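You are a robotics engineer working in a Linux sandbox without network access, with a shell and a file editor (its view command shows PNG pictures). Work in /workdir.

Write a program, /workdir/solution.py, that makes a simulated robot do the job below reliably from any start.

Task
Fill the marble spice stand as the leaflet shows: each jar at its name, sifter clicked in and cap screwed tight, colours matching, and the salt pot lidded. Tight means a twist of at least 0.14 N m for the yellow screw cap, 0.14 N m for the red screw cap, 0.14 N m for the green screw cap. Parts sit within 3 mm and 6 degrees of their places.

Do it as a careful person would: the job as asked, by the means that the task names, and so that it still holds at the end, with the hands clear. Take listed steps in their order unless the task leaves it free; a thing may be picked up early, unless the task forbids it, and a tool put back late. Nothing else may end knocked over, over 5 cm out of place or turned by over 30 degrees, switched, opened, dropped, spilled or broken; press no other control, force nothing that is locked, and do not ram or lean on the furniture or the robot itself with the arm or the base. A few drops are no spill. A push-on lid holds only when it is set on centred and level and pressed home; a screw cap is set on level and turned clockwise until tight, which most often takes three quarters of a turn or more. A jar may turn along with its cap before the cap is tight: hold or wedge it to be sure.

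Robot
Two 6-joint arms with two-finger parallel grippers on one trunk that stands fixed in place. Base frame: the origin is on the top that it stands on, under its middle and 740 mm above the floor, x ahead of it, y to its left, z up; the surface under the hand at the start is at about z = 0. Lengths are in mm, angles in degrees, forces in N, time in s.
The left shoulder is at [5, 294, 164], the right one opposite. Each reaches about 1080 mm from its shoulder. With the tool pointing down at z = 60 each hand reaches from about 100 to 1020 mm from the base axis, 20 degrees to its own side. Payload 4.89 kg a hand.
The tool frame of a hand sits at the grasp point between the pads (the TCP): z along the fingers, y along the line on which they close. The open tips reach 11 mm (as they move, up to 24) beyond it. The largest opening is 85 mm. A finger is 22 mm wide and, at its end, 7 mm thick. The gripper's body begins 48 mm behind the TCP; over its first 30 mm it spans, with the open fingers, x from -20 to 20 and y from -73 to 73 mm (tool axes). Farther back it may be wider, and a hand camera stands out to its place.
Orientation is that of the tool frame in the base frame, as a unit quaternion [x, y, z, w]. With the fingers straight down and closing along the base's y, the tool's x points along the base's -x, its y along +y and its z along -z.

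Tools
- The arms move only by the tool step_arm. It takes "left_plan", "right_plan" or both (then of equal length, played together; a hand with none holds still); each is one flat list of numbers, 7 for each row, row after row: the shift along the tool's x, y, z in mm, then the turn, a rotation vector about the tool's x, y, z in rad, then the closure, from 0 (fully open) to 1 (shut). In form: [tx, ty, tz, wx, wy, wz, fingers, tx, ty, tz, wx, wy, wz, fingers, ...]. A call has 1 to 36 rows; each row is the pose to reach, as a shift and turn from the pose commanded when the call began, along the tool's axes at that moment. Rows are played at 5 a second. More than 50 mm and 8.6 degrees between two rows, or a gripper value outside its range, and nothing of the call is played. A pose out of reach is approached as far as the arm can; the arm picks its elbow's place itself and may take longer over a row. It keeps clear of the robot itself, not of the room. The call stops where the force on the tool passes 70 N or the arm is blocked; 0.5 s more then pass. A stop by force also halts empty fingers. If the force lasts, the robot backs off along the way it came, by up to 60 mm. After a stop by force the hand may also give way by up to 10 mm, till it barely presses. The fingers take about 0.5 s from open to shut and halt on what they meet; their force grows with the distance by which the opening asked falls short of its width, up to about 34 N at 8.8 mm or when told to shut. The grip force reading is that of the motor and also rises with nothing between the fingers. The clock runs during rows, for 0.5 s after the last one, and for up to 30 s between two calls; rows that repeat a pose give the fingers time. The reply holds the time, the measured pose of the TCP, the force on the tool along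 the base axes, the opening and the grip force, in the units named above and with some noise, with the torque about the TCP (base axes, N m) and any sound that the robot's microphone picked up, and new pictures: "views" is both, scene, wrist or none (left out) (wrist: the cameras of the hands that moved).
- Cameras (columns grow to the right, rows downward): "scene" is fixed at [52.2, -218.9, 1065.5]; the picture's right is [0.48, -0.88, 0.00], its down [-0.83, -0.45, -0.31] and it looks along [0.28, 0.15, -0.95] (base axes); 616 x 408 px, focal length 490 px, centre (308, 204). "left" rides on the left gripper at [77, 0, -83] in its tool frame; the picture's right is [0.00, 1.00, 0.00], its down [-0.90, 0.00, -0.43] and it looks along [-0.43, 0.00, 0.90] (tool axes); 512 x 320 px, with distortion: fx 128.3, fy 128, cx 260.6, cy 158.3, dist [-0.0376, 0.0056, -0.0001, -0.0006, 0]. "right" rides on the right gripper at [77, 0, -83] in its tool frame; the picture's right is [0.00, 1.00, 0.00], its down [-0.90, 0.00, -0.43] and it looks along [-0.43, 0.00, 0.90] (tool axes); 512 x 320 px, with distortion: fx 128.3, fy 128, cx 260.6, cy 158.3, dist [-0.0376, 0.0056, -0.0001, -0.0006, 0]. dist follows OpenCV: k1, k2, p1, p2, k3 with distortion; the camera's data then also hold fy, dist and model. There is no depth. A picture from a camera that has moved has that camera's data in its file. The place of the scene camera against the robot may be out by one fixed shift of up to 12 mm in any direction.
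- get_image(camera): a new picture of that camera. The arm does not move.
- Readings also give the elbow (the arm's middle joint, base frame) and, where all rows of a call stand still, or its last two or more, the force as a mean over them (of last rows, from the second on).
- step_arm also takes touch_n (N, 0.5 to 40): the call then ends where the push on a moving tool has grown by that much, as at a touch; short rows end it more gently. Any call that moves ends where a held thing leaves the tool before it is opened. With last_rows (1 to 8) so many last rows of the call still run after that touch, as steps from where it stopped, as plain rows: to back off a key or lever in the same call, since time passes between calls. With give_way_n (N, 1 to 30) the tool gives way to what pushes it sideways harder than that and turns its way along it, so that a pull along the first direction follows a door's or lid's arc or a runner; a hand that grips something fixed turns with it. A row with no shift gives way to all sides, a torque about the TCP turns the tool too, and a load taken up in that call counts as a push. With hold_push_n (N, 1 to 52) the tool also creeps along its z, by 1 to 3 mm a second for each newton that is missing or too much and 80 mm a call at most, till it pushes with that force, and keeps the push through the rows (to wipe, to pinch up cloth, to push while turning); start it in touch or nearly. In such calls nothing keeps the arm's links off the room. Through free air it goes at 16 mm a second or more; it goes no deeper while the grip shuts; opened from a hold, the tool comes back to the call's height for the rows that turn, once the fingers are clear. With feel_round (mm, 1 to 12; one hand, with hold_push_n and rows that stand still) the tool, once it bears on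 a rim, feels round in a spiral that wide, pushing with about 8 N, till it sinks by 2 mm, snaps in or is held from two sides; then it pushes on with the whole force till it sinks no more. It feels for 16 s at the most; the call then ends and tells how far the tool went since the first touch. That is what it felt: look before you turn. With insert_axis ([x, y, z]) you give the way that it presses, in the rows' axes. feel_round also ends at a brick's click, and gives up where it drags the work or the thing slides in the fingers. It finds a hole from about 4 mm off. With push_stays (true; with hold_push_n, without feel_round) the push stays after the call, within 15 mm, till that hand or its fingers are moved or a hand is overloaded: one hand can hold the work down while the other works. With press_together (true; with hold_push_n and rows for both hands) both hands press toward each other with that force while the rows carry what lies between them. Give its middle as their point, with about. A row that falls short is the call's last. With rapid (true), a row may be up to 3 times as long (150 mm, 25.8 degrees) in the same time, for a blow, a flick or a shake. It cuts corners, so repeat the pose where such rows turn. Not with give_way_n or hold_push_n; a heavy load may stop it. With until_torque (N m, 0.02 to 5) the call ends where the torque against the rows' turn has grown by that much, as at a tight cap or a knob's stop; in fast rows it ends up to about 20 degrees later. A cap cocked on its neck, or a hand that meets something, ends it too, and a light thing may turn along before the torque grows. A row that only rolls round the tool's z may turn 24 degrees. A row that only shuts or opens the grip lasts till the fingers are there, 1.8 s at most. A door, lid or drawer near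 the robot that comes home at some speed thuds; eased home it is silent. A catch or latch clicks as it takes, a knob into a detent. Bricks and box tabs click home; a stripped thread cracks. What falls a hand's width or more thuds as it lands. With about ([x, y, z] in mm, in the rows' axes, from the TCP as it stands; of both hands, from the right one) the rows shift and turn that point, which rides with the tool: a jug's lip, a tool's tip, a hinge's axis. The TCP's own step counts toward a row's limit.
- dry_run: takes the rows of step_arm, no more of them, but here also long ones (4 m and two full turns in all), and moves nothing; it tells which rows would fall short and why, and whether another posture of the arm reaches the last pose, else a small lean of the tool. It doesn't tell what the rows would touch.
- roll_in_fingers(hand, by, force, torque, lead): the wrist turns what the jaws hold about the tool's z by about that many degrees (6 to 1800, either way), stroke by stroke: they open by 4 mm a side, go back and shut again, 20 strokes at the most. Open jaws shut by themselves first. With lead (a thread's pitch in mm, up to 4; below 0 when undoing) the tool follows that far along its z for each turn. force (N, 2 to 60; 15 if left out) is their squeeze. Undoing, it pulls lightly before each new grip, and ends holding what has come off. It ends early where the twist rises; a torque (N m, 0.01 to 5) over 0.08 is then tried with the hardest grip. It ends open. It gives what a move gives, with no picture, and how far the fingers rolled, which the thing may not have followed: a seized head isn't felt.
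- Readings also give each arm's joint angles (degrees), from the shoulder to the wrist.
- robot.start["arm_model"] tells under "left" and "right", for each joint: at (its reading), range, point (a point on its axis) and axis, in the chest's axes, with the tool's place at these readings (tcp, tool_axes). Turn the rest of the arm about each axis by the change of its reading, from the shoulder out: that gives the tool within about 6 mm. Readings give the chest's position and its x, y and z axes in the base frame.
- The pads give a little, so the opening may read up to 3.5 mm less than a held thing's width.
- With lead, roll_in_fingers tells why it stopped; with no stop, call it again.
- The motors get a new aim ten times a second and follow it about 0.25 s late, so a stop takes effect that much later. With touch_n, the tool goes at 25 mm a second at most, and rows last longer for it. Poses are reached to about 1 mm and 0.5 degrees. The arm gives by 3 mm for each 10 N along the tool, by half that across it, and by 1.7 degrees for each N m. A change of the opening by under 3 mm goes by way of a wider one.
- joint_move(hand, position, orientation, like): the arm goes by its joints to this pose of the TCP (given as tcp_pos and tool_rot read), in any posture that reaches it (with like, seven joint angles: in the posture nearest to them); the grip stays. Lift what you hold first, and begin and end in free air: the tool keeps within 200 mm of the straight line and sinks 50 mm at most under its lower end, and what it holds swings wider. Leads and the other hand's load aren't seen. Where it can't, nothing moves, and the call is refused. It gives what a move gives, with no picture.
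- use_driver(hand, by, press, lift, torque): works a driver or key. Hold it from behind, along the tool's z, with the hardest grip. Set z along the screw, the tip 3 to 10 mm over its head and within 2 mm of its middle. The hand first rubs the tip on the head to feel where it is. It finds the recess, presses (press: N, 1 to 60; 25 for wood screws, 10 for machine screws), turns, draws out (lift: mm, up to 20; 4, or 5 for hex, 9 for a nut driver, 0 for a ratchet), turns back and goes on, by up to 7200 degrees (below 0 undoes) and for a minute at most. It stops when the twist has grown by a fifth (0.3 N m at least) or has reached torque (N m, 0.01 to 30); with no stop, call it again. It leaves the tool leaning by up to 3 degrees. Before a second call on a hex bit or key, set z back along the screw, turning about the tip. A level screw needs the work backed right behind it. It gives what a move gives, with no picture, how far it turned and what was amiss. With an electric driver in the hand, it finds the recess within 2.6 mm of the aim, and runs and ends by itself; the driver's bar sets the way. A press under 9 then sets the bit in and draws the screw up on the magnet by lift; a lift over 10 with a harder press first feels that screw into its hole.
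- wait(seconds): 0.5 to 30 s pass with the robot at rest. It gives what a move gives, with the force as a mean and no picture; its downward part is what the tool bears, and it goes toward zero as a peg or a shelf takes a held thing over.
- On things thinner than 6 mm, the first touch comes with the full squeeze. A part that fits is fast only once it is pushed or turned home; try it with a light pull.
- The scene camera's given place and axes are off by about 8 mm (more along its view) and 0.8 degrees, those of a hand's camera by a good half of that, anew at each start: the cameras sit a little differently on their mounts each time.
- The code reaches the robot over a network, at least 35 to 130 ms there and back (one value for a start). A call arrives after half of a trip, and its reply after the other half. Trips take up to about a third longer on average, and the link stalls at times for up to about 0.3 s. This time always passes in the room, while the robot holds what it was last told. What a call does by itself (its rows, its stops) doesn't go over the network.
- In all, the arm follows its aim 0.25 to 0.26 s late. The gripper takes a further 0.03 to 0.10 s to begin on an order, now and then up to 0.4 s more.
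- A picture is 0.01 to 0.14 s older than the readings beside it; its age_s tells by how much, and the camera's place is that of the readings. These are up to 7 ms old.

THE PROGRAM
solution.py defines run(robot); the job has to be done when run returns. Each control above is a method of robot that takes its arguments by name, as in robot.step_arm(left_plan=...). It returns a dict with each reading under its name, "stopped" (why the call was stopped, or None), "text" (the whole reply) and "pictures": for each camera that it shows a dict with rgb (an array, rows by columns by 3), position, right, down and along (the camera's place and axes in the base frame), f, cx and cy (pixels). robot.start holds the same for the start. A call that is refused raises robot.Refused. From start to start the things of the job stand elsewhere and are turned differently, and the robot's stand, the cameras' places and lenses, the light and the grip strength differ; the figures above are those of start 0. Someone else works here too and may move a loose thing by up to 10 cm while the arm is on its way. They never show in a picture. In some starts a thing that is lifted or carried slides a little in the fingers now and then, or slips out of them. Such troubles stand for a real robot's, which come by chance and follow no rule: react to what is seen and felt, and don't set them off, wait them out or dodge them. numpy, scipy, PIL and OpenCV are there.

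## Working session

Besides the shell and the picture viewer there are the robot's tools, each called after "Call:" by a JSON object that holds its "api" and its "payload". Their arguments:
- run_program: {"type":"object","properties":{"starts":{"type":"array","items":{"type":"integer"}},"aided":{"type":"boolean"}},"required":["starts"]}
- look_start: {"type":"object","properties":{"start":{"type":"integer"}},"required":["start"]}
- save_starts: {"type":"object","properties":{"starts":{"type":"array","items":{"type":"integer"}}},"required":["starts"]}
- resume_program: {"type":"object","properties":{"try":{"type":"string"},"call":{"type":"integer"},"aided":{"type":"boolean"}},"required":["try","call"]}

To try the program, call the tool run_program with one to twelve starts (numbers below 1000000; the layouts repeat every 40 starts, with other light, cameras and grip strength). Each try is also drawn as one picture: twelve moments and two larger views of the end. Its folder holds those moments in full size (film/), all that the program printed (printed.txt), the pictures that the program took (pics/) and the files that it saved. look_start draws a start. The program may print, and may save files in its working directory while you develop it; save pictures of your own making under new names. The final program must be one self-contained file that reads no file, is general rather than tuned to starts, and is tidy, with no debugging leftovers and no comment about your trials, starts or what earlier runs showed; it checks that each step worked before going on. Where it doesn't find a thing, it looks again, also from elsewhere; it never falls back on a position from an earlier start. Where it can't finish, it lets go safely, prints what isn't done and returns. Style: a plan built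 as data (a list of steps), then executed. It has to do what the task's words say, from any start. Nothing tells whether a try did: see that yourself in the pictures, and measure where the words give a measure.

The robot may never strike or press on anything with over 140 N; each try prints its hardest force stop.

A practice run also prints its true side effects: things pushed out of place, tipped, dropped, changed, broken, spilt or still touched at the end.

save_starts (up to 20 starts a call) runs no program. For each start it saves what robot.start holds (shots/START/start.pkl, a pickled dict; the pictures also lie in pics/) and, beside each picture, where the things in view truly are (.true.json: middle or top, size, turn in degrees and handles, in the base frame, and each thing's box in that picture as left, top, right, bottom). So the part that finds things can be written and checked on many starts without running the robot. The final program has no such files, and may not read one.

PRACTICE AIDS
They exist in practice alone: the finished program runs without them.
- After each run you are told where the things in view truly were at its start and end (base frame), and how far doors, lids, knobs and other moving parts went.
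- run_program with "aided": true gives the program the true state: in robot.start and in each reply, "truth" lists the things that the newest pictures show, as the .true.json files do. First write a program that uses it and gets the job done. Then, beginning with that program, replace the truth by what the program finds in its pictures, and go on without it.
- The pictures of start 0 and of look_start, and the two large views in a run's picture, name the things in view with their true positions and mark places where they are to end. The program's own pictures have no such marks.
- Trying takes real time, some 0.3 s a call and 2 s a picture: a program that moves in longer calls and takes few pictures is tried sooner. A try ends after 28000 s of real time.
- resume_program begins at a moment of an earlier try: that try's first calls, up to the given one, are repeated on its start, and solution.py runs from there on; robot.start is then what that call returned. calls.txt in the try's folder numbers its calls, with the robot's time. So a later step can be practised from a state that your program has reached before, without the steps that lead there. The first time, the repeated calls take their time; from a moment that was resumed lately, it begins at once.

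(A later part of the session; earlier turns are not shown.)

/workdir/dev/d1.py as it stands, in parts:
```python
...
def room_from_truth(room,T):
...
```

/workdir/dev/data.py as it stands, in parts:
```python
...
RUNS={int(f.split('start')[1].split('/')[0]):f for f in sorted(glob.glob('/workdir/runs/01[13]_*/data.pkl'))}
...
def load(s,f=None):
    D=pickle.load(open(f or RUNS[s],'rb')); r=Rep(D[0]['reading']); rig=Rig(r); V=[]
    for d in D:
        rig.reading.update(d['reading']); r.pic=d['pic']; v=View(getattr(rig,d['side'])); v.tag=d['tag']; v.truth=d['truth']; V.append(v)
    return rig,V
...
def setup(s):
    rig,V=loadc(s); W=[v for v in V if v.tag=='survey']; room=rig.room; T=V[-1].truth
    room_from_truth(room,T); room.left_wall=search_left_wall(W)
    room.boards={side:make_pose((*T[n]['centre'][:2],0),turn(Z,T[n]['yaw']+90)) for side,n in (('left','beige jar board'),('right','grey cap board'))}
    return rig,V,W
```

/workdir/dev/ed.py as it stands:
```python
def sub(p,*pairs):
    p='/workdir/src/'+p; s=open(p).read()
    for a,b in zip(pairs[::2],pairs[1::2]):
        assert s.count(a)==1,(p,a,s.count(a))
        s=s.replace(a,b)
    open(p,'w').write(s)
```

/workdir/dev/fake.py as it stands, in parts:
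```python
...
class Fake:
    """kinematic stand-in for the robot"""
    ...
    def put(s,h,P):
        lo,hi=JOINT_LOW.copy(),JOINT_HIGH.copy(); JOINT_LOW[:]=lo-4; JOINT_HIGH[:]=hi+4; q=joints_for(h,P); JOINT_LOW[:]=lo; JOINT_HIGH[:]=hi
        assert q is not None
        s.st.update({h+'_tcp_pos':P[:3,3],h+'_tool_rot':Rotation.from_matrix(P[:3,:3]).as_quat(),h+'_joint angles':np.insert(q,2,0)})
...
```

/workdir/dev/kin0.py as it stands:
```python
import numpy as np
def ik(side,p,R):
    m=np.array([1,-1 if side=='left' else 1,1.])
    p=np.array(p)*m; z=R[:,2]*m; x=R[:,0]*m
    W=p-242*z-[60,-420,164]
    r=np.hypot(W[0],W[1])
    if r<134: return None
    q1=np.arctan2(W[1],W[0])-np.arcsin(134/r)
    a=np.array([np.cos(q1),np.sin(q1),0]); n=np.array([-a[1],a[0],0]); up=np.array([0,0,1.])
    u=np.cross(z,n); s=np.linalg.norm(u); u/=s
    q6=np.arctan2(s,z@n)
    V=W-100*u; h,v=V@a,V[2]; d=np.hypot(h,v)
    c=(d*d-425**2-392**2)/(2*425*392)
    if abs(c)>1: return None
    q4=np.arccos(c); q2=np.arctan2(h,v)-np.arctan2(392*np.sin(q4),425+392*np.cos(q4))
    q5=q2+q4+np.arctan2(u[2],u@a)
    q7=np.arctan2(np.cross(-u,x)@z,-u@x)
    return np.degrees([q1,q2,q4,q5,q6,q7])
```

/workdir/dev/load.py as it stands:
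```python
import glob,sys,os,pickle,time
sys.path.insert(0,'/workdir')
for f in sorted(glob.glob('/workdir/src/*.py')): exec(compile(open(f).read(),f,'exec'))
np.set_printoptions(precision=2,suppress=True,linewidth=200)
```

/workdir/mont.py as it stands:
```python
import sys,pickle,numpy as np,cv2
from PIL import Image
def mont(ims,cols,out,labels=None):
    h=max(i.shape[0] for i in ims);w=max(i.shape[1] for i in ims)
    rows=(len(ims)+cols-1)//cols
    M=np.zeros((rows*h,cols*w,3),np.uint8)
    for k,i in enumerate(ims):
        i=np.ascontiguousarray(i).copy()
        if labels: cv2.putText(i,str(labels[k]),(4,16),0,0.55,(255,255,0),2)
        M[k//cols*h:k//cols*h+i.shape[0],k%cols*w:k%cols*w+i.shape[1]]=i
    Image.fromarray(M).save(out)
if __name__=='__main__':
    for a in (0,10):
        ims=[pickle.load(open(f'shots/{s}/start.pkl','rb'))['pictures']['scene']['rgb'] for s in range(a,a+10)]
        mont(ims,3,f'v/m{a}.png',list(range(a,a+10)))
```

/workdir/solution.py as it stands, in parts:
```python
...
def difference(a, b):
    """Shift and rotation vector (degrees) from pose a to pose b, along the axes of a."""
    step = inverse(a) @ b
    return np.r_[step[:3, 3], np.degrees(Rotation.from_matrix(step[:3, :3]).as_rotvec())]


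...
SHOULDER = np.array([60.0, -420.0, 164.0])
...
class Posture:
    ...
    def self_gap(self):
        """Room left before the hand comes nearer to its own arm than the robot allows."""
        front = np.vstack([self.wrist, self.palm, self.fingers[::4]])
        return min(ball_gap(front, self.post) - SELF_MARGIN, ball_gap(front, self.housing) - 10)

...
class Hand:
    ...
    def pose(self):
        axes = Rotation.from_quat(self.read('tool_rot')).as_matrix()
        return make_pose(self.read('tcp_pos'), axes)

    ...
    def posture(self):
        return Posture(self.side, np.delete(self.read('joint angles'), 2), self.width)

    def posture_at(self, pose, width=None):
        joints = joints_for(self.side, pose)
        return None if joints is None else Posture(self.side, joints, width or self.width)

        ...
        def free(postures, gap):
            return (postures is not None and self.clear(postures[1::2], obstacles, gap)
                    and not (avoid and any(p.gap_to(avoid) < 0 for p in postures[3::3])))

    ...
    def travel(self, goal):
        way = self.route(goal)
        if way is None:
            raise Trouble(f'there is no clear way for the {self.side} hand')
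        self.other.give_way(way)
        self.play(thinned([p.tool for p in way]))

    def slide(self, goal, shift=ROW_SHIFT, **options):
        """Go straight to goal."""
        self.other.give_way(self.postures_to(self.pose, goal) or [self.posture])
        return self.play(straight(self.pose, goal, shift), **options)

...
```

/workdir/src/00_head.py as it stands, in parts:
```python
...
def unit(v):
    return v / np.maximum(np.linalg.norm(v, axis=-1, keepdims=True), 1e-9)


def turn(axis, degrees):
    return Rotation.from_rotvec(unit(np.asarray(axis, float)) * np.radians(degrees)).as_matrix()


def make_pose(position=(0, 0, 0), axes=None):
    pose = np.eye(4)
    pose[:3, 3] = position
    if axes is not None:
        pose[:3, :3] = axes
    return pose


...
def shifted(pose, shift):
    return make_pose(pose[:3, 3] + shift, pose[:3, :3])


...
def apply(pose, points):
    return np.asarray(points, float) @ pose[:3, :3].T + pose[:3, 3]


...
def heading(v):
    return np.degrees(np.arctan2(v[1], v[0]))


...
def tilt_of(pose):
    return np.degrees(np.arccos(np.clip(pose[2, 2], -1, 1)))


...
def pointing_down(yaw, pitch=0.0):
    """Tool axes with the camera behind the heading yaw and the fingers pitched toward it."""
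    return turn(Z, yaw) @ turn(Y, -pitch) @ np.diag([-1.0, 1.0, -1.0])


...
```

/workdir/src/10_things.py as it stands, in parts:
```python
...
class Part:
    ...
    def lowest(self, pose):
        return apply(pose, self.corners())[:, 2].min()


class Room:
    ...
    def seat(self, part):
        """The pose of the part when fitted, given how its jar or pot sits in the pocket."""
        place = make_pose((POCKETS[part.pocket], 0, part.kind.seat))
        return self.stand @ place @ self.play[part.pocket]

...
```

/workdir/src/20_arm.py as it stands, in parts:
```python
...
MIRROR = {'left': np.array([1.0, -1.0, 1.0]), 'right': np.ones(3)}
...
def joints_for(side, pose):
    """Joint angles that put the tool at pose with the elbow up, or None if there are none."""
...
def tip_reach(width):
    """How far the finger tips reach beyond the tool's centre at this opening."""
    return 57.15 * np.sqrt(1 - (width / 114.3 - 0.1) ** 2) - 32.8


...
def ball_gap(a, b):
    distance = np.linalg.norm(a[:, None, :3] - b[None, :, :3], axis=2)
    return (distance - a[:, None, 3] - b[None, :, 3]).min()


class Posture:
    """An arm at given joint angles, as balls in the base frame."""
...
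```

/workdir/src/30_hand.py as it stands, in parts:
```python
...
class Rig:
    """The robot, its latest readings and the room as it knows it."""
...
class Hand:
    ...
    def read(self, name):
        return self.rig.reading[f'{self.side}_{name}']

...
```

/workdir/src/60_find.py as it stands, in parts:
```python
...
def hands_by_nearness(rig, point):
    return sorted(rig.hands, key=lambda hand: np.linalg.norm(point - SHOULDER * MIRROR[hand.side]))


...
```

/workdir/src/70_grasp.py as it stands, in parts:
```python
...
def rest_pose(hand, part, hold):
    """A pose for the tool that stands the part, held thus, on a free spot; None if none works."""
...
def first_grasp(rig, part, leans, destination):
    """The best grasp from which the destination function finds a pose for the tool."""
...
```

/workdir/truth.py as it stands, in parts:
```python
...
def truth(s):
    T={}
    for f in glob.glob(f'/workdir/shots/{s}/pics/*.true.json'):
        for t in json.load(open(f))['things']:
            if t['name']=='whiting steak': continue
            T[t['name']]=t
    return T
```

```bash
cd /workdir && cat > dev/feas.py <<'E'
exec(open('dev/data.py').read())
import json
def full_truth(s):
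    T=truth(s)
    for k in RUNS:
        if k%40==s:
            T0=pickle.load(open(RUNS[k],'rb'))[9]['truth']; T={**T0,**T}
    return T
def fake_rig(s):
    st=pickle.load(open(f'shots/{s}/start.pkl','rb')); rig=Rig(Fake(st)); room=rig.room; T=full_truth(s); room_from_truth(room,T)
    for side,n in (('left','beige jar board'),('right','grey cap board')):
        if n in T: room.boards[side]=make_pose((*T[n]['centre'][:2],0),turn(Z,T[n]['yaw']+90))
    W=[t['centre'] for f in glob.glob(f'shots/{s}/pics/*.true.json') for t in json.load(open(f))['things'] if t['name']=='whiting steak']
    y=np.mean(W,axis=0)[1] if W else room.boards['left'][1,3]+200
    y=max(420,20+50*round((y-20)/50)) if W else y
    room.dish=make_pose((616,y,0)); room.left_wall=y+165
    for p in room.parts.values():
        if p.pose is not None:
            p.flat=tilt_of(p.pose)<2.5
            if not p.flat: p.pose=shifted(p.pose,-Z*min(p.lowest(p.pose),0))
    for h in rig.hands: rig.robot.put(h.side,make_pose((400,-300*MIRROR[h.side][1],340),pointing_down(0)))
    rig.reading.update(rig.robot.st)
    return rig
if __name__=='__main__':
  for s in [int(a) for a in sys.argv[1:]]:
    rig=fake_rig(s); room=rig.room; o=[]; t0=time.time()
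    for step in PLAN:
        p=room.parts[step.part]; tag=p.name[:3]+p.kind.name[0]
        if p.pose is None: o.append(tag+'?')
        else:
            g=p.flat and first_grasp(rig,p,[0],seat_pose)
            if not g:
                g=first_grasp(rig,p,LEANS,rest_pose)
                if not g: o.append(tag+' NOGRASP')
                else:
                    P=rest_pose(g.hand,p,g.hold); o.append(f'{tag} R({g.hand.side[0]} t{tilt_of(p.pose):.0f} lean{180-tilt_of(g.hold):.0f} o{g.opening-p.kind.grip.width})')
                    p.pose=P@g.hold; p.flat=True; g=first_grasp(rig,p,[0],seat_pose)
                    if not g: o.append('NOSEAT')
            if g and (g.hand is not hands_by_nearness(rig,p.middle)[0] or g.opening-p.kind.grip.width<20): o.append(f'{tag} D({g.hand.side[0]} o{g.opening-p.kind.grip.width})')
        p.fitted=True; p.pose=room.seat(p)
    print(s,' '.join(o),f'{time.time()-t0:.0f}s',flush=True)
E
cat > dev/forty.sh <<'E'
export OMP_NUM_THREADS=1 OPENBLAS_NUM_THREADS=1; python3 $1 $(seq 0 19) > /tmp/o1 2>&1 & python3 $1 $(seq 20 39) >/tmp/o2 2>&1; wait; cat /tmp/o1 /tmp/o2
E
sh dev/forty.sh dev/feas.py
```

```text
0 yels R(r t0 lean40 o24) reds R(r t0 lean15 o24) gres D(l o24) salp R(l t14 lean15 o24) 6s
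1 parj R(l t0 lean50 o24) yels R(r t26 lean15 o24) reds D(l o24) 3s
2 turj D(r o24) papj R(l t12 lean0 o24) parj D(r o24) yels D(l o24) reds NOGRASP yelc R(r t13 lean30 o24) 4s
3 yels D(l o24) reds R(r t0 lean40 o24) gres R(r t0 lean40 o24) 4s
4 parj? yels R(r t0 lean40 o24) reds D(l o24) 3s
Traceback (most recent call last):
  File "/workdir/dev/feas.py", line 26, in <module>
    rig=fake_rig(s); room=rig.room; o=[]; t0=time.time()
  File "/workdir/dev/feas.py", line 14, in fake_rig
    y=np.mean(W,axis=0)[1] if W else room.boards['left'][1,3]+200
                                     ~~~~~~~~~~~^^^^^^^^
KeyError: 'left'
20 parj D(r o24) yels? reds? yelc? grec D(l o24) 1s
21 parj NOGRASP yels D(l o24) reds R(r t0 lean30 o24) gres R(l t24 lean30 o24) yelc R(r t0 lean15 o24) salp R(l t17 lean0 o24) 7s
22 parj D(r o24) yels D(l o24) reds D(l o24) salp R(l t12 lean0 o24) NOSEAT sall R(r t19 lean0 o24) 9s
23 parj NOGRASP yels D(l o24) reds NOGRASP 2s
Traceback (most recent call last):
  File "/workdir/dev/feas.py", line 31, in <module>
    g=p.flat and first_grasp(rig,p,[0],seat_pose)
                 ~~~~~~~~~~~^^^^^^^^^^^^^^^^^^^^^
  File "/workdir/src/70_grasp.py", line 194, in first_grasp
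    for grasp in grasps(rig, part, leans):
                 ~~~~~~^^^^^^^^^^^^^^^^^^
  File "/workdir/src/70_grasp.py", line 66, in grasps
    if above_ground(room, pose, (width, width + slack)):
       ~~~~~~~~~~~~^^^^^^^^^^^^^^^^^^^^^^^^^^^^^^^^^^^^
  File "/workdir/src/70_grasp.py", line 48, in above_ground
    return np.all(corners[:, 2] > room.ground(corners, 3) + 0.8)
                                  ~~~~~~~~~~~^^^^^^^^^^^^
  File "/workdir/src/10_things.py", line 157, in ground
    return np.where(self.beside_boards(points) < margin, BOARD_TOP, 0.0)
                    ~~~~~~~~~~~~~~~~~~^^^^^^^^
  File "/workdir/src/10_things.py", line 154, in beside_boards
    return Solids(slabs).gaps(np.c_[points, np.zeros(len(points))])
           ~~~~~~~~~~~~~~~~~~^^^^^^^^^^^^^^^^^^^^^^^^^^^^^^^^^^^^^^
  File "/workdir/src/10_things.py", line 56, in gaps
    local = (balls[None, :, :3] - self.middles[:, None]) @ self.axes
             ~~~~~~~~~~~~~~~~~~~^~~~~~~~~~~~~~~~~~~~~~~
ValueError: operands could not be broadcast together with shapes (1,16,3) (0,1) 
```

```bash
cd /workdir && python3 - <<'E'
s=open('dev/feas.py').read()
s=s.replace("        if n in T: room.boards[side]=make_pose((*T[n]['centre'][:2],0),turn(Z,T[n]['yaw']+90))","        room.boards[side]=make_pose((*T[n]['centre'][:2],0),turn(Z,T[n]['yaw']+90)) if n in T else make_pose((1320,330,0))")
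open('dev/feas.py','w').write(s)
E
sh dev/forty.sh dev/feas.py
```

```text
0 yels R(r t0 lean40 o24) reds R(r t0 lean15 o24) gres D(l o24) salp R(l t14 lean15 o24) 7s
1 parj R(l t0 lean50 o24) yels R(r t26 lean15 o24) reds D(l o24) 3s
2 turj D(r o24) papj R(l t12 lean0 o24) parj D(r o24) yels D(l o24) reds NOGRASP yelc R(r t13 lean30 o24) 5s
3 yels D(l o24) reds R(r t0 lean40 o24) gres R(r t0 lean40 o24) 4s
4 parj? yels R(r t0 lean40 o24) reds D(l o24) 3s
5 parj D(r o24) yels R(l t2 lean15 o24) reds R(r t0 lean30 o24) gres D(l o24) sall R(r t18 lean0 o24) 5s
6 turj NOGRASP parj D(r o24) yels D(l o24) reds R(r t29 lean15 o24) gres R(r t35 lean30 o24) salp R(l t18 lean0 o24) 5s
7  2s
8 parj? yels R(l t22 lean0 o24) reds? gres R(r t23 lean0 o24) yelc D(l o24) 3s
9 yels D(l o24) reds D(l o24) 2s
10 parj D(r o24) reds R(l t21 lean15 o24) 3s
11 yels D(l o24) reds R(l t35 lean0 o24) yelc R(r t18 lean0 o24) salp R(l t22 lean0 o24) 7s
12 turj D(r o24) parj NOGRASP yels D(l o24) reds R(r t0 lean40 o24) 3s
13 turj D(r o24) papj R(l t12 lean0 o24) parj R(l t0 lean30 o24) yels R(r t0 lean40 o24) reds D(l o24) 4s
14 papj NOGRASP parj D(r o24) yels D(l o24) reds R(r t0 lean40 o24) 3s
15 turj D(r o24) parj NOGRASP yels D(l o24) reds NOGRASP yelc R(r t15 lean0 o24) 3s
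16 parj R(l t12 lean0 o24) reds D(l o24) yelc R(r t13 lean15 o24) 3s
17 yels D(l o24) reds R(r t0 lean40 o24) gres D(l o24) 3s
18 turj R(l t12 lean15 o24) parj R(l t0 lean30 o24) yels? reds R(r t0 lean30 o24) 4s
19 parj D(r o24) yels D(l o24) reds R(l t0 lean15 o24) 3s
20 parj D(r o24) yels? reds? yelc? grec D(l o24) 2s
21 parj NOGRASP yels D(l o24) reds R(r t0 lean30 o24) gres R(l t24 lean30 o24) yelc R(r t0 lean15 o24) salp R(l t17 lean0 o24) 7s
22 parj D(r o24) yels D(l o24) reds D(l o24) salp R(l t12 lean0 o24) NOSEAT sall R(r t19 lean0 o24) 9s
23 parj NOGRASP yels D(l o24) reds NOGRASP 2s
24 turj D(r o24) parj D(r o24) yels? reds R(l t38 lean40 o24) yelc D(l o24) 3s
25 parj D(r o24) yels D(l o24) reds D(l o24) gres? yelc R(r t16 lean15 o24) sall R(r t22 lean0 o24) 4s
26 papj R(r t90 lean58 o24) parj R(l t0 lean40 o24) reds R(r t0 lean40 o24) yelc R(r t17 lean15 o24) 5s
27 reds NOGRASP 3s
28 yels D(l o24) reds R(r t28 lean15 o24) gres D(l o24) 2s
29 parj D(r o24) yels R(r t0 lean40 o24) reds? 3s
30 parj NOGRASP yels D(l o24) reds? salp R(l t14 lean0 o24) 4s
31 parj D(r o24) yels D(l o24) reds D(l o24) yelc R(r t19 lean0 o24) 4s
32 yels R(r t0 lean40 o24) reds D(l o24) 4s
33 parj R(l t0 lean30 o24) yels D(l o24) reds R(r t0 lean30 o24) gres D(l o24) yelc R(r t19 lean15 o24) 5s
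34 turj D(r o24) parj D(r o24) yels D(l o24) reds R(l t20 lean15 o24) yelc D(l o24) 3s
35 turj R(r t90 lean58 o24) parj R(l t0 lean40 o24) yels NOGRASP reds D(l o24) gres D(l o24) 4s
36 yels D(l o24) reds D(l o24) gres D(l o24) yelc R(r t0 lean40 o24) 3s
37 papj NOGRASP yels D(l o24) reds R(r t0 lean40 o24) yelc R(r t14 lean0 o24) 6s
38 papj R(l t74 lean40 o24) yels D(l o24) reds D(l o24) gres D(l o24) grec D(l o24) 3s
39 turj D(r o24) parj NOGRASP yels D(l o24) reds R(r t0 lean40 o24) yelc D(l o24) 3s
```

```bash
cd /workdir && cat dev/e6.py; sed -n 1,200p dev/dry.py | cut -c1-260 | head -70; head -c 1500 runs/010_start27/printed.txt
```

```text
def run(robot):
    import re
    x=X(robot); t0=time.time()
    L,R='left','right'
    rng=np.random.default_rng(1); out=[]
    goto(x,L,[450,380,380],Rd(),n=0); goto(x,R,[480,-300,300],Rd(),n=0); x.up(robot.wait(seconds=1))
    def test(h,poses,g):
        p0,R0=x.pose(h); rows=[]
        for p,Rr in poses: rows+=list(R0.T@(p-p0))+list(Rot.from_matrix(R0.T@Rr).as_rotvec())+[g]
        try: r=robot.dry_run(**{h+'_plan':[float(v) for v in rows]})
        except robot.Refused as e: print('refused',e); return
        out.append(dict(h=h,poses=poses,g=g,text=r['text'],start=(p0,R0),q={k:x.st[k+'_joint angles'] for k in (L,R)}))
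    def sample(h,centre,rmin,rmax,arange,tiltmax,N):
        n=0
        while n<N:
            a=np.radians(rng.uniform(*arange)); d=np.array([np.cos(a),np.sin(a),0]); t=np.array([-d[1],d[0],0])
            tilt=rng.uniform(0,tiltmax)*(rng.random()<.8)
            ax=rot('z',rng.normal()*35)@t
            Rr=rot(ax,tilt)@Rd(rng.uniform(-170,170))
            z=rng.choice([30,30,75,130]); p1=np.array([*centre,z])+d*rmax; p2=np.array([*centre,z])+d*rmin
            q=ik(h,p1,Rr)
            if q is None or abs(q[5])>165 or q[2]>158: continue
            test(h,[(p1+[0,0,150],Rr),(p1,Rr),(p2,Rr)],float(rng.choice([0,.4]))); n+=1
    sample(R,(60,-420),60,340,(-50,100),55,260)
    sample(R,(0,0),0,300,(-80,70),30,100)
    goto(x,R,[400,-700,380],Rd(),n=0); goto(x,L,[450,100,330],Rd(),n=0); x.up(robot.wait(seconds=1))
    sample(L,(60,-420),0,300,(-20,110),30,120)
    pickle.dump(out,open('dry.pkl','wb')); print('real',time.time()-t0)
    for o in out[:4]: print(o['text'])
import sys,re,pickle,collections; sys.path.insert(0,'dev')
from kin0 import *
np.set_printoptions(precision=0,suppress=True,linewidth=200)
def fk(side,q):
    q1,q2,q4,q5,q6,q7=np.radians(q)
    a=np.array([np.cos(q1),np.sin(q1),0]); n=np.array([-a[1],a[0],0]); up=np.array([0,0,1.])
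    S=np.array([60,-420,164.]); e1=np.sin(q2)*a+np.cos(q2)*up; E=S+425*e1; e2=np.sin(q2+q4)*a+np.cos(q2+q4)*up; V=E+392*e2
    f=q5-q2-q4; u=np.cos(f)*a+np.sin(f)*up; W=V+100*u+134*n
    z=np.cos(q6)*n+np.sin(q6)*np.cross(n,u); x=-u*np.cos(q7)+np.cross(z,-u)*np.sin(q7); y=np.cross(z,x); T=W+242*z
    C=dict(base=(S-164*up,S-100*up,0),sh=(S-100*up,S+20*up,60),lift=(S+38*n,S+158*n,60),upper=(S+138*n,S+138*n+400*e1,50),elbow=(E+27*n,E+147*n,55),fore=(E+7*n+10*e2,E+7*n+390*e2,38),w1=(V-13*n,V+127*n,40),w2=(V+134*n-10*u,V+134*n+110*u,40),w3=(W-20*z,W+60*z,4
    m=np.array([1,-1 if side=='left' else 1,1.])
    return {k:(a*m,b*m,r) for k,(a,b,r) in C.items()}
def dist(A,B):
    t=np.linspace(0,1,30)[:,None]; P=A[0]+t*(A[1]-A[0]); d=B[1]-B[0]; s=np.clip((P-B[0])@d/max(d@d,1e-9),0,1)
    return np.linalg.norm(P-B[0]-s[:,None]*d,axis=1).min()-A[2]-B[2]
D=pickle.load(open('runs/010_start27/dry.pkl','rb'))
print(collections.Counter(re.sub(r'[-\d.]+','#',o['text'].split(';')[0])[:110] for o in D))
res=[]
for i,o in enumerate(D):
    m=re.search(r'row (\d): ([^;]*); short by ([\d.]+) mm and ([\d.]+)',o['text'])
    if not m or m[1]!='3': continue
    (p1,R),(p2,_)=o['poses'][1:]; p=p2+(p1-p2)/np.linalg.norm(p1-p2)*float(m[3])
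    h=o['h']; q=ik(h,p,R)
    if q is None: continue
    A=fk(h,q); oh='left' if h=='right' else 'right'; B=fk(oh,np.delete(o['q'][oh],2))
    A['base']=(*A['base'][:2],65);B['base']=(*B['base'][:2],65)
    d={}
    for k in('w1','w2','w3','body','cam','f1','f2','fore'):
        for j in('base','sh','lift','upper'):
            if not(k=='fore' and j=='upper'): d[k,j]=dist(A[k],A[j])
        for j in B: d[k,'o_'+j]=dist(A[k],B[j])
        d[k,'foot']=dist(A[k],(np.array([0,0,0.]),np.array([0,0,60.]),55))
        d[k,'brk']=dist(A[k],(np.array([-130,0,130.]),np.array([50,0,130.]),25))
        d[k,'pole']=dist(A[k],(np.array([0,0,130.]),np.array([-200,0,800.]),18))
    for k in ('body','cam','f1','f2'): d[k,'fore']=dist(A[k],A['fore'])
    k=min(d,key=d.get); res.append((k,d[k],m[2],q[2],o['g'],i,p,np.degrees(np.arccos(-R[2,2]))))
G=collections.defaultdict(list)
for r in res: G[r[0],r[2][-16:]].append(r[1])
for k,v in sorted(G.items()): print(k,len(v),np.percentile(v,[0,25,50,75,100]))
for lo in range(0,56,10):
    print(lo,[np.sort([np.hypot(r[6][0]-60,r[6][1]+420) for r in res if a<=r[5]<b and lo<=r[7]<lo+10 and r[6][2]==30])[:12] for a,b in((0,260),(360,480))])
print('-----')
from scipy.optimize import least_squares
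S=[]
for i,o in enumerate(D):
    m=re.search(r'row (\d): ([^;]*); short by ([\d.]+) mm and ([\d.]+)',o['text'])
    if not m or m[1]!='3' or 'joint' in m[2] or 260<=i<360: continue
    (p1,R),(p2,_)=o['poses'][1:]; p=p2+(p1-p2)/np.linalg.norm(p1-p2)*float(m[3])
    h=o['h']; q=ik(h,p,R)
    if q is None: continue
    A=fk(h,q); B=fk('right',np.delete(o['q']['right'],2)) if h=='left' else A
    arm=min(dist(A[k],B[j]) for k in('w1','w2','w3') for j in('sh','lift','upper'))
    if arm<43: continue
    S.append((p,R,B,o['g'],h))
def pd(P,c):
    d=c[1]-c[0]; s=np.clip((P-c[0])@d/(d@d),0,1); return np.linalg.norm(P-c[0]-s[:,None]*d,axis=1)-c[2]
def model(v):
    return np.array([[0,0,-125],[0,0,-85],[0,v[0],v[1]],[0,-v[0],v[1]],[0,v[2],v[3]],[0,-v[2],v[3]],[v[4],0,v[5]]]),np.array([v[6],v[7],v[8],v[8],v[9],v[9],v[10]])
def f(v,full=False):
    L,r=model(v); out=[]
    for p,R,B,g,h in S:
        P=p+L@R.T
        M=np.array([pd(P,B[j])-r for j in('sh','lift','upper')]+[pd(P,(B['base'][0],B['base'][1],v[11]))-r])
        out.append((M.min(),)+np.unravel_index(M.argmin(),M.shape) if full else M.min())
    return np.array(out)
v0=np.array([45,-50,45,-5,70,-90,80,80,55,50,45,65.])
r=least_squares(lambda v:np.r_[f(v),(v-v0)*.05],v0,loss='soft_l1',f_scale=2)
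print(r.x); F=f(r.x,True); print(len(F),np.percentile(F[:,0],[0,5,25,50,75,95,100]))
print(collections.Counter((int(a),int(b)) for _,a,b in F))
for g in(0,.4): print(g,np.percentile(F[[s[3]==g for s in S],0],[0,5,25,50,75,95,100]))
real 208.64909744262695
right hand would fall short: row 3 (row 3: the arm would meet the robot's body; short by 107.0 mm and 0.0 degrees; no clear posture reaches the last pose from here)
right hand would fall short: row 3 (row 3: the arm would meet the robot's body; short by 94.0 mm and 0.0 degrees; no clear posture reaches the last pose from here)
right hand would fall short: row 3 (row 3: the arm would meet the robot's body; short by 81.0 mm and 0.0 degrees; no clear posture reaches the last pose from here)
right hand would fall short: row 3 (row 3: the arm would meet the robot's body; short by 114.0 mm and 0.0 degrees; no clear posture reaches the last pose from here)
```

```bash
cd /workdir && cat > /tmp/b.py <<'E'
exec(open('dev/data.py').read()); import re,collections
D=pickle.load(open('runs/010_start27/dry.pkl','rb'))
G=collections.defaultdict(list)
for i,o in enumerate(D):
    m=re.search(r'row (\d): ([^;]*); short by ([\d.]+) mm and ([\d.]+)',o['text'])
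    if not m or m[1]!='3' or 'joint' in m[2] or 260<=i<360: continue
    (p1,R),(p2,_)=o['poses'][1:]; p=p2+(p1-p2)/np.linalg.norm(p1-p2)*float(m[3]); h=o['h']
    q=joints_for(h,make_pose(p,R))
    if q is None: continue
    P=Posture(h,q,85*(1-o['g'])); B=P if h=='right' else Posture('right',np.delete(o['q']['right'],2),85)
    d={('wrist','post'):ball_gap(P.wrist,B.post),('palm','post'):ball_gap(P.palm[:6],B.post),('knuckle','post'):ball_gap(P.palm[6:],B.post),('finger','post'):ball_gap(P.fingers,B.post)}
    if h=='left': d['any','ohousing']=ball_gap(np.vstack([P.wrist,P.palm,P.fingers]),B.housing)
    k=min(d,key=d.get); G[h,k,o['g']].append(d[k])
for k in sorted(G): print(k,len(G[k]),np.percentile(G[k],[0,10,50,90,100]))
E
python3 /tmp/b.py; python3 dev/dry.py | tail -6
```

```text
('left', ('any', 'ohousing'), 0.0) 26 [10.61 12.6  21.22 29.64 31.02]
('left', ('any', 'ohousing'), 0.4) 35 [  6.79  14.14  25.32  31.58 131.53]
('left', ('finger', 'post'), 0.0) 1 [36.67 36.67 36.67 36.67 36.67]
('left', ('knuckle', 'post'), 0.4) 1 [43.14 43.14 43.14 43.14 43.14]
('left', ('palm', 'post'), 0.0) 2 [26.05 27.65 34.06 40.47 42.07]
('left', ('palm', 'post'), 0.4) 2 [30.43 31.19 34.26 37.32 38.09]
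('left', ('wrist', 'post'), 0.0) 5 [15.62 15.97 21.76 24.36 26.07]
('left', ('wrist', 'post'), 0.4) 6 [16.2  18.85 22.83 29.22 30.94]
('right', ('finger', 'post'), 0.0) 39 [19.16 25.01 34.45 41.88 44.39]
('right', ('finger', 'post'), 0.4) 37 [-0.85 20.99 34.03 46.39 50.1 ]
('right', ('knuckle', 'post'), 0.0) 26 [29.09 39.39 43.25 46.03 46.89]
('right', ('knuckle', 'post'), 0.4) 25 [34.19 41.62 47.14 52.93 54.11]
('right', ('palm', 'post'), 0.0) 18 [20.96 25.22 31.79 39.11 50.27]
('right', ('palm', 'post'), 0.4) 16 [24.61 30.63 33.9  40.03 42.9 ]
('right', ('wrist', 'post'), 0.0) 36 [37.81 39.22 40.42 41.54 42.67]
('right', ('wrist', 'post'), 0.4) 29 [36.93 38.07 40.44 42.29 45.64]
Counter({(1, 3): 43, (1, 5): 41, (1, 2): 28, (2, 6): 19, (1, 1): 19, (2, 4): 18, (3, 6): 10, (3, 3): 7, (1, 4): 7, (3, 4): 6, (1, 6): 5, (3, 5): 4, (3, 2): 3, (2, 3): 1, (0, 5): 1, (0, 6): 1})
left [-10.  -7.  -5.  -2.  -1.   3.  97.]
right [-30. -10.  -2.   1.   3.   8.  15.]
30 [-30.  -5.  -3.  -0.   2.   6.   6.]
75 [-12. -10.  -6.  -0.   2.   5.  97.]
130 [-11.  -7.  -3.   1.   4.  10.  15.]/workdir/dev/dry.py:36: RuntimeWarning: invalid value encountered in arccos
  k=min(d,key=d.get); res.append((k,d[k],m[2],q[2],o['g'],i,p,np.degrees(np.arccos(-R[2,2]))))
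```

```bash
cd /workdir
cat > dev/d3.py <<'E'

import pickle,time
def run(robot):
    rig=Rig(robot); rng=np.random.default_rng(2); out=[]
    for hand in rig.hands:
        hand.slide(shifted(hand.pose, Z * max(340 - hand.pose[2, 3], 0)))
        hand.slide(shifted(hand.pose, X * min(400 - hand.pose[0, 3], 0)))
    def sample(hand,N,leanmax,spread):
        n=0; t0=time.time()
        while n<N and time.time()-t0<400:
            b=rng.uniform(-40,100); d=turn(Z,b)@X; lean=rng.uniform(0,leanmax); s=rng.choice([1,-1])
            yaw=b+180+rng.uniform(-spread,spread)*(1 if lean>12 else 3)+(180 if s<0 else 0)
            R=pointing_down(yaw,s*lean); z=rng.choice([28,28,65,95])
            P=[make_pose(SHOULDER*[1,1,0]+d*r+Z*z,R) for r in range(250,85,-5)]
            Q=[hand.posture_at(p) for p in P]
            if Q[0] is None or Q[0].self_gap()<0 or hand.posture_at(shifted(P[0],Z*150)) is None: continue
            k=Q.index(None) if None in Q else len(Q)
            if k<10: continue
            P=[shifted(P[0],Z*150)]+P[:k]
            rows=[difference(hand.pose,p) for p in P]
            plan=[float(x) for r in rows for x in (*r[:3],*np.radians(r[3:]),0.35)]
            try: r=robot.dry_run(**{hand.side+'_plan':plan})
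            except robot.Refused as e: print(e); n+=1; continue
            out.append(dict(h=hand.side,P=P,text=r['text'],q=hand.other.posture.joints)); n+=1
    rig.right.travel(make_pose((420,-330,280),pointing_down(20)))
    sample(rig.right,220,65,50)
    for b in (-75,-110):
        rig.right.travel(make_pose(SHOULDER*[1,1,0]+380*turn(Z,b)@X+300*Z,pointing_down(b)))
        rig.left.travel(make_pose((330,-150,280),pointing_down(-60)))
        sample(rig.left,70,40,60)
    pickle.dump(out,open('dry.pkl','wb')); print(len(out)); print(out[0]['text'][:600])
E
cat src/*.py dev/d3.py > solution.py
```

```text
(no output)
```

Call:
{"api": "run_program", "payload": {"starts": [27], "aided": true}}

```text
start 27: the program ran to its end; ended at 62 s after 369 calls; force stops 0; side effects: none; picture: runs/014_start27/film.png
truly, at the start (base frame, mm): marble spice stand middle [355.0, 10.0, 20.0], turned 145.0 degrees; square turmeric jar middle [304.0, 233.0, 52.0], turned 13.0 degrees; square paprika jar middle [386.0, 409.0, 44.0], turned 59.0 degrees; square parsley jar middle [298.0, 309.0, 52.0], turned 180.0 degrees; salt pot middle [373.0, 236.0, 36.0], turned -79.0 degrees; salt pot lid middle [443.0, -314.0, 22.0], turned 90.0 degrees; yellow sifter middle [269.0, -253.0, 13.0], turned -86.0 degrees; yellow screw cap middle [365.0, -384.0, 18.0], turned 90.0 degrees; red sifter middle [154.0, -362.0, 5.0], turned -43.0 degrees; red screw cap middle [344.0, -226.0, 18.0], turned -76.0 degrees; green sifter middle [291.0, -153.0, 5.0], turned 140.0 degrees; green screw cap middle [365.0, -314.0, 18.0], turned 90.0 degrees; spice stand leaflet middle [624.0, -19.0, 133.0], turned -89.0 degrees; grey cap board middle [365.0, -314.0, 4.0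], turned -90.0 degrees; whiting steak middle [592.0, 409.0, 17.0], turned -84.0 degrees; beige jar board middle [340.0, 252.0, 4.0], turned -90.0 degrees
truly, at the end (base frame, mm): marble spice stand middle [355.0, 10.0, 20.0], turned 145.0 degrees; square turmeric jar middle [304.0, 233.0, 52.0], turned 13.0 degrees; square paprika jar middle [386.0, 409.0, 44.0], turned 59.0 degrees; square parsley jar middle [298.0, 309.0, 52.0], turned 180.0 degrees; salt pot middle [373.0, 236.0, 36.0], turned -79.0 degrees; salt pot lid middle [443.0, -314.0, 22.0], turned 90.0 degrees; yellow screw cap middle [365.0, -384.0, 18.0], turned 90.0 degrees; red sifter middle [154.0, -362.0, 5.0], turned -43.0 degrees; red screw cap middle [344.0, -226.0, 18.0], turned -76.0 degrees; green sifter middle [291.0, -153.0, 5.0], turned 140.0 degrees; green screw cap middle [365.0, -314.0, 18.0], turned 90.0 degrees; grey cap board middle [365.0, -314.0, 4.0], turned -90.0 degrees; spice stand leaflet middle [624.0, -19.0, 133.0], turned -89.0 degrees; checked tea towel middle [145.0, -888.0, 2.0]
360
right hand would fall short: row 26, 27, 28, 29, 30, 31, 32, 33, 34 (row 26: the arm would meet the robot's body; short by 6.0 mm and 0.0 degrees; no clear posture reaches the last pose from here)
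```

```bash
cd /workdir && cat > dev/guard.py <<'E'
exec(open('dev/data.py').read()); import re,collections
from scipy.optimize import least_squares
D=pickle.load(open('runs/014_start27/dry.pkl','rb'))
print(collections.Counter(re.sub(r'[-\d.]+(, )?','',o['text'].split(';')[0])[:110] for o in D))
S=[]
for o in D:
    m=re.search(r'row (\d+): ([^;]*); short by ([\d.]+) mm and ([\d.]+)',o['text'])
    if not m or int(m[1])<3 or 'joint' in m[2]: continue
    P=o['P']; k=int(m[1])-1; d=unit(P[k-1][:3,3]-P[k][:3,3]); p=shifted(P[k],d*float(m[3]))
    q=joints_for(o['h'],p)
    if q is None: continue
    A=Posture(o['h'],q,85); B=A if o['h']=='right' else Posture('right',o['q'],85)
    S.append((o['h'],A,B,float(m[3]),m[2]))
print(np.percentile([s[3] for s in S],[0,10,50,90,100]))
G=collections.defaultdict(list)
for h,A,B,_,w in S:
    d={}
    for a,ba in dict(w1=A.wrist[:5],w2=A.wrist[5:10],w3=A.wrist[10:],palm=A.palm[:3],nub=A.palm[3:4],cam=A.palm[4:6],knuckle=A.palm[6:],finger=A.fingers,**({'fore':A.forearm} if h=='left' else {})).items():
        for b,bb in dict(base=B.post[:2],sh=B.post[2:7],upper=B.post[7:],**({'hous':B.housing} if h=='left' else {})).items(): d[a,b]=ball_gap(ba,bb)
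    k=min(d,key=d.get); G[h,k].append(d[k])
for k in sorted(G): print(k,len(G[k]),np.percentile(G[k],[0,10,50,90,100]))
E
python3 dev/guard.py
```

```text
Counter({"right hand would fall short: row  (row : the arm would meet the robot's body": 204, 'left hand would fall short: row  (row : the arm would meet the other arm': 78, "left hand would fall short: row  (row : the arm would meet the robot's body": 59, 'right hand would fall short: row  (row : joint  at its end ( is at the shoulder)': 16, 'every row is in reach': 3})
[3. 3. 5. 7. 8.]
('left', ('cam', 'hous')) 12 [ 7.9  14.91 17.91 29.23 33.66]
('left', ('cam', 'sh')) 15 [11.97 12.08 16.32 19.09 33.95]
('left', ('cam', 'upper')) 3 [23.86 24.24 25.73 32.38 34.04]
('left', ('finger', 'base')) 29 [20.87 24.42 30.37 35.61 39.35]
('left', ('finger', 'sh')) 4 [  9.57  11.21  22.7   88.28 113.09]
('left', ('knuckle', 'base')) 6 [33.52 35.72 40.75 45.82 46.83]
('left', ('knuckle', 'hous')) 6 [14.59 16.23 21.88 25.66 25.95]
('left', ('knuckle', 'sh')) 6 [20.17 21.63 25.96 38.81 40.35]
('left', ('nub', 'hous')) 9 [14.66 15.14 23.26 27.34 30.49]
('left', ('nub', 'sh')) 3 [19.4  21.37 29.25 33.03 33.98]
('left', ('w2', 'upper')) 5 [ 7.51  7.82 11.53 31.43 39.09]
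('right', ('cam', 'sh')) 31 [17.6  19.67 32.65 40.53 43.02]
('right', ('cam', 'upper')) 30 [27.14 30.35 33.8  37.22 38.15]
('right', ('finger', 'base')) 66 [ 15.95  21.43  30.46  39.59 145.88]
('right', ('finger', 'sh')) 15 [  6.28   8.38  29.78  41.46 127.19]
('right', ('knuckle', 'upper')) 28 [38.18 39.02 41.3  44.4  45.02]
('right', ('w1', 'sh')) 23 [37.4  37.59 38.36 39.29 41.14]
```

```bash
cd /workdir && cat >> dev/guard.py <<'E'
def pd(P,a,b):
    d=b-a; s=np.clip((P-a)@d/(d@d),0,1); return np.linalg.norm(P-a-s[:,None]*d,axis=1)
names='fy fz fr ky kz kr pz pr cx cz cr b0 b1 br s0 s1 sr'.split()
v0=np.array([45,-5,12, 56,-53,20, -95,45, 78,-100,16, 0,30,71, 64,184,60.])
def model(v,A,B):
    L=np.array([[0,v[0],v[1]],[0,-v[0],v[1]],[0,v[3],v[4]],[0,-v[3],v[4]],[0,0,v[6]],[v[8],0,v[9]]]); r=v[[2,2,5,5,7,10]]
    P=np.vstack([apply(A.tool,L),A.wrist[:,:3]]); r=np.r_[r,A.wrist[:,3]]; S0=SHOULDER*[1,1,0]
    return np.array([pd(P,S0+Z*v[11],S0+Z*v[12])-v[13]-r,pd(P,S0+Z*v[14],S0+Z*v[15])-v[16]-r,pd(P,B.post[7,:3],B.post[-1,:3])-50-r])-40
R=[s for s in S if s[0]=='right' and ball_gap(np.vstack([s[1].wrist,s[1].palm,s[1].fingers]),s[2].post)<60]
f=lambda v:np.array([model(v,A,B).min() for h,A,B,_,w in R])
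r=least_squares(lambda v:np.r_[f(v),(v-v0)*.03],v0,loss='soft_l1',f_scale=1)
print(dict(zip(names,r.x.round(1).tolist()))); F=f(r.x); print(len(F),np.percentile(F,[0,5,25,50,75,95,100]))
G=collections.defaultdict(list)
for h,A,B,_,w in S:
    M=model(r.x,A,B); G[h,w[-9:],tuple(map(int,np.unravel_index(M.argmin(),M.shape)))].append(M.min())
for k in sorted(G): print(k,len(G[k]),np.percentile(G[k],[0,10,50,90,100]))
E
python3 dev/guard.py | tail -42
```

```text
('left', ('finger', 'base')) 29 [20.87 24.42 30.37 35.61 39.35]
('left', ('finger', 'sh')) 4 [  9.57  11.21  22.7   88.28 113.09]
('left', ('knuckle', 'base')) 6 [33.52 35.72 40.75 45.82 46.83]
('left', ('knuckle', 'hous')) 6 [14.59 16.23 21.88 25.66 25.95]
('left', ('knuckle', 'sh')) 6 [20.17 21.63 25.96 38.81 40.35]
('left', ('nub', 'hous')) 9 [14.66 15.14 23.26 27.34 30.49]
('left', ('nub', 'sh')) 3 [19.4  21.37 29.25 33.03 33.98]
('left', ('w2', 'upper')) 5 [ 7.51  7.82 11.53 31.43 39.09]
('right', ('cam', 'sh')) 31 [17.6  19.67 32.65 40.53 43.02]
('right', ('cam', 'upper')) 30 [27.14 30.35 33.8  37.22 38.15]
('right', ('finger', 'base')) 66 [ 15.95  21.43  30.46  39.59 145.88]
('right', ('finger', 'sh')) 15 [  6.28   8.38  29.78  41.46 127.19]
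('right', ('knuckle', 'upper')) 28 [38.18 39.02 41.3  44.4  45.02]
('right', ('w1', 'sh')) 23 [37.4  37.59 38.36 39.29 41.14]
{'fy': 51.8, 'fz': 10.2, 'fr': 1.7, 'ky': 57.0, 'kz': -46.7, 'kr': 20.1, 'pz': -95.0, 'pr': 45.0, 'cx': 81.7, 'cz': -105.1, 'cr': 16.2, 'b0': 0.0, 'b1': 41.2, 'br': 62.6, 's0': 64.0, 's1': 198.4, 'sr': 48.9}
191 [-19.57  -7.86  -1.24   0.12   1.45   4.77   9.88]
('left', "ot's body", (0, 0)) 20 [-6.91 -2.5   3.5   7.51 11.89]
('left', "ot's body", (0, 1)) 13 [-5.27 -1.35  2.47  8.12 81.87]
('left', "ot's body", (0, 2)) 5 [1.36 2.17 5.03 7.35 7.59]
('left', "ot's body", (0, 3)) 6 [-5.34 -4.96 -0.86  1.73  3.73]
('left', "ot's body", (1, 3)) 4 [-10.35  -9.62  -6.75   1.15   4.03]
('left', "ot's body", (1, 4)) 1 [7. 7. 7. 7. 7.]
('left', "ot's body", (1, 5)) 1 [-1.71 -1.71 -1.71 -1.71 -1.71]
('left', "ot's body", (2, 15)) 2 [-13.88 -12.58  -7.4   -2.21  -0.92]
('left', 'other arm', (0, 0)) 2 [-15.39 -13.55  -6.19   1.18   3.02]
('left', 'other arm', (0, 1)) 3 [-8.65 -6.49  2.18  4.54  5.13]
('left', 'other arm', (1, 3)) 1 [-9.87 -9.87 -9.87 -9.87 -9.87]
('left', 'other arm', (1, 4)) 3 [-2.62 -1.89  1.03  6.92  8.39]
('left', 'other arm', (1, 5)) 15 [-13.34 -12.64  -7.73  -0.39   2.71]
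('left', 'other arm', (2, 2)) 3 [-9.35 -8.94 -7.27 -6.78 -6.66]
('left', 'other arm', (2, 3)) 2 [-7.65 -7.58 -7.29 -7.   -6.92]
('left', 'other arm', (2, 4)) 4 [-1.24 -0.28  2.04  2.15  2.16]
('left', 'other arm', (2, 5)) 6 [-9.51 -9.24 -4.22 -1.35 -0.12]
('left', 'other arm', (2, 15)) 7 [-32.96 -32.53 -20.08 -18.09 -17.79]
('right', "ot's body", (0, 0)) 22 [-19.57 -12.65  -0.62   6.12 108.21]
('right', "ot's body", (0, 1)) 44 [-18.98  -9.36   0.18   6.09  92.09]
('right', "ot's body", (1, 5)) 6 [-1.63 -1.29 -0.55  1.45  1.86]
('right', "ot's body", (1, 6)) 31 [-3.17 -1.25  0.05  1.59  4.08]
('right', "ot's body", (2, 2)) 31 [-3.99 -2.27  0.12  1.71  5.46]
('right', "ot's body", (2, 3)) 22 [-3.49 -1.63 -0.42  1.51  3.93]
('right', "ot's body", (2, 5)) 33 [-4.59 -2.33  0.22  1.79  2.5 ]
('right', "ot's body", (2, 11)) 4 [0.32 0.53 1.08 1.21 1.24]
```

```bash
cd /workdir && cat > /tmp/b.py <<'E'
import io,contextlib
with contextlib.redirect_stdout(io.StringIO()): exec(open('dev/guard.py').read())
rows=[]
for h,A,B,_,w in S:
    M=model(r.x,A,B); k=np.unravel_index(M.argmin(),M.shape)
    if k[0]==0 and k[1]<2 or (k[1]<2):
        T=A.tool; o=[]
        for wd in (85,55):
            c=apply(T,[(x,s*(wd/2+y),tip_reach(wd)) for x in(-11,11) for s in(1,-1) for y in (0,7)])-SHOULDER*[1,1,0]; rr=np.hypot(c[:,0],c[:,1]); o+=[rr.min(),c[rr.argmin(),2]]
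        d=T[:3,3]-SHOULDER*[1,1,0]
        rows.append([h=='left',T[2,3],180-tilt_of(T),heading(d),np.hypot(*d[:2]),*o,M.min()])
rows=np.array(rows); rows=rows[np.lexsort((rows[:,2],rows[:,1].round(),rows[:,0]))]
np.set_printoptions(precision=0,threshold=10000); print(rows[::2])
E
python3 /tmp/b.py
```

```text
[[  0.  28.  33.  89. 110.  98.  25.  90.  17.   6.]
 [  0.  28.  41.  37. 142.  99.  27. 103.  20.   1.]
 [  0.  28.  42.   7. 126.  87.  27.  88.  21. -10.]
 [  0.  28.  44.  33. 139.  98.  28. 100.  21.   1.]
 [  0.  28.  45. -34. 106.  99.  28.  88.  22.   6.]
 [  0.  28.  47.  44. 136.  94.  29.  96.  23.  -5.]
 [  0.  28.  48. -33. 140.  99.  29. 101.  23.   1.]
 [  0.  28.  48.  -3. 119.  96.  29.  89.  23.  -0.]
 [  0.  28.  50. -39. 139.  97.  29.  99.  24.  -2.]
 [  0.  28.  50.  45. 122.  97.  30.  91.  24.  -0.]
 [  0.  28.  51.  58.  99.  87.  30.  77.  24.  -7.]
 [  0.  28.  53. -27. 121.  97.  30.  91.  25.   1.]
 [  0.  28.  55.  40. 127. 100.  31.  94.  25.   2.]
 [  0.  28.  56.  39. 142. 101.  31. 103.  26.   2.]
 [  0.  28.  58.  -9. 141.  99.  32. 101.  27.  -1.]
 [  0.  28.  60.   5. 114.  93.  32.  85.  28.  -5.]
 [  0.  28.  61.  52. 109.  92.  32.  83.  28.  -5.]
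 [  0.  28.  62.  54.  93.  89.  32.  75.  28.  -6.]
 [  0.  65.  38.  26. 126. 104.  63.  98.  56.  10.]
 [  0.  65.  43.  -1. 142. 103.  65. 104.  58.   7.]
 [  0.  65.  45. -21. 129.  94.  65.  93.  58.  -1.]
 [  0.  65.  47.  83. 129. 103.  66.  97.  59.   8.]
 [  0.  65.  54.   2. 149. 104.  68. 108.  62.   6.]
 [  0.  65.  56.  -4. 147. 102.  68. 106.  63.   4.]
 [  0.  65.  60.   6. 117.  93.  69.  86.  64.  -3.]
 [  0.  65.  61.  66. 148. 103.  69. 107.  65.   4.]
 [  0.  65.  61. -29. 145. 103.  69. 105.  65.   4.]
 [  0.  65.  64. -13. 128.  95.  70.  92.  66.  -2.]
 [  0.  95.  33.  92. 117.  72.  92.  78.  84. -13.]
 [  0.  95.  42.  72. 107.  74.  94.  72.  87.  -9.]
 [  0.  95.  43.  24. 103.  68.  95.  67.  88. -15.]
 [  0.  95.  62.  80. 217. 185. 100. 182.  95.  92.]
 [  0.  95.  64.  91. 112.  89. 100.  81.  96.   2.]
 [  1.  28.  19.  72. 118. 100.  21.  96.  13.   7.]
 [  1.  28.  22.  37. 127.  90.  22.  93.  14.  -5.]
 [  1.  28.  24.  21. 111.  98.  23.  92.  14.   6.]
 [  1.  28.  26.  23. 115.  97.  23.  92.  15.   5.]
 [  1.  28.  27.  61. 134.  96.  23.  99.  15.   1.]
 [  1.  28.  28.  99. 131.  89.  24.  94.  16.  -7.]
 [  1.  28.  29.  70. 106.  99.  24.  90.  16.   7.]
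 [  1.  28.  32.  63. 142.  99.  24. 104.  17.   2.]
 [  1.  28.  32.  36. 142.  99.  25. 104.  17.   2.]
 [  1.  28.  36.  17. 130.  94.  26.  94.  18.  -2.]
 [  1.  28.  36.  61. 147. 100.  26. 107.  18.   1.]
 [  1.  28.  38.  20. 120.  97.  26.  92.  19.   3.]
 [  1.  65.  14.  83. 144. 101.  57. 109.  48.   6.]
 [  1.  65.  22.  68. 138.  91.  59. 100.  50.  -5.]
 [  1.  65.  23.  37. 147. 104.  59. 110.  51.   9.]
 [  1.  65.  30.  64. 139. 104.  61. 105.  53.   9.]
 [  1.  65.  32.  52. 139.  99.  61. 102.  54.   4.]
 [  1.  95.  21.  57. 113.  89.  89.  87.  80.   5.]
 [  1.  95.  26.  69.  97.  74.  90.  70.  82.  -9.]]
```

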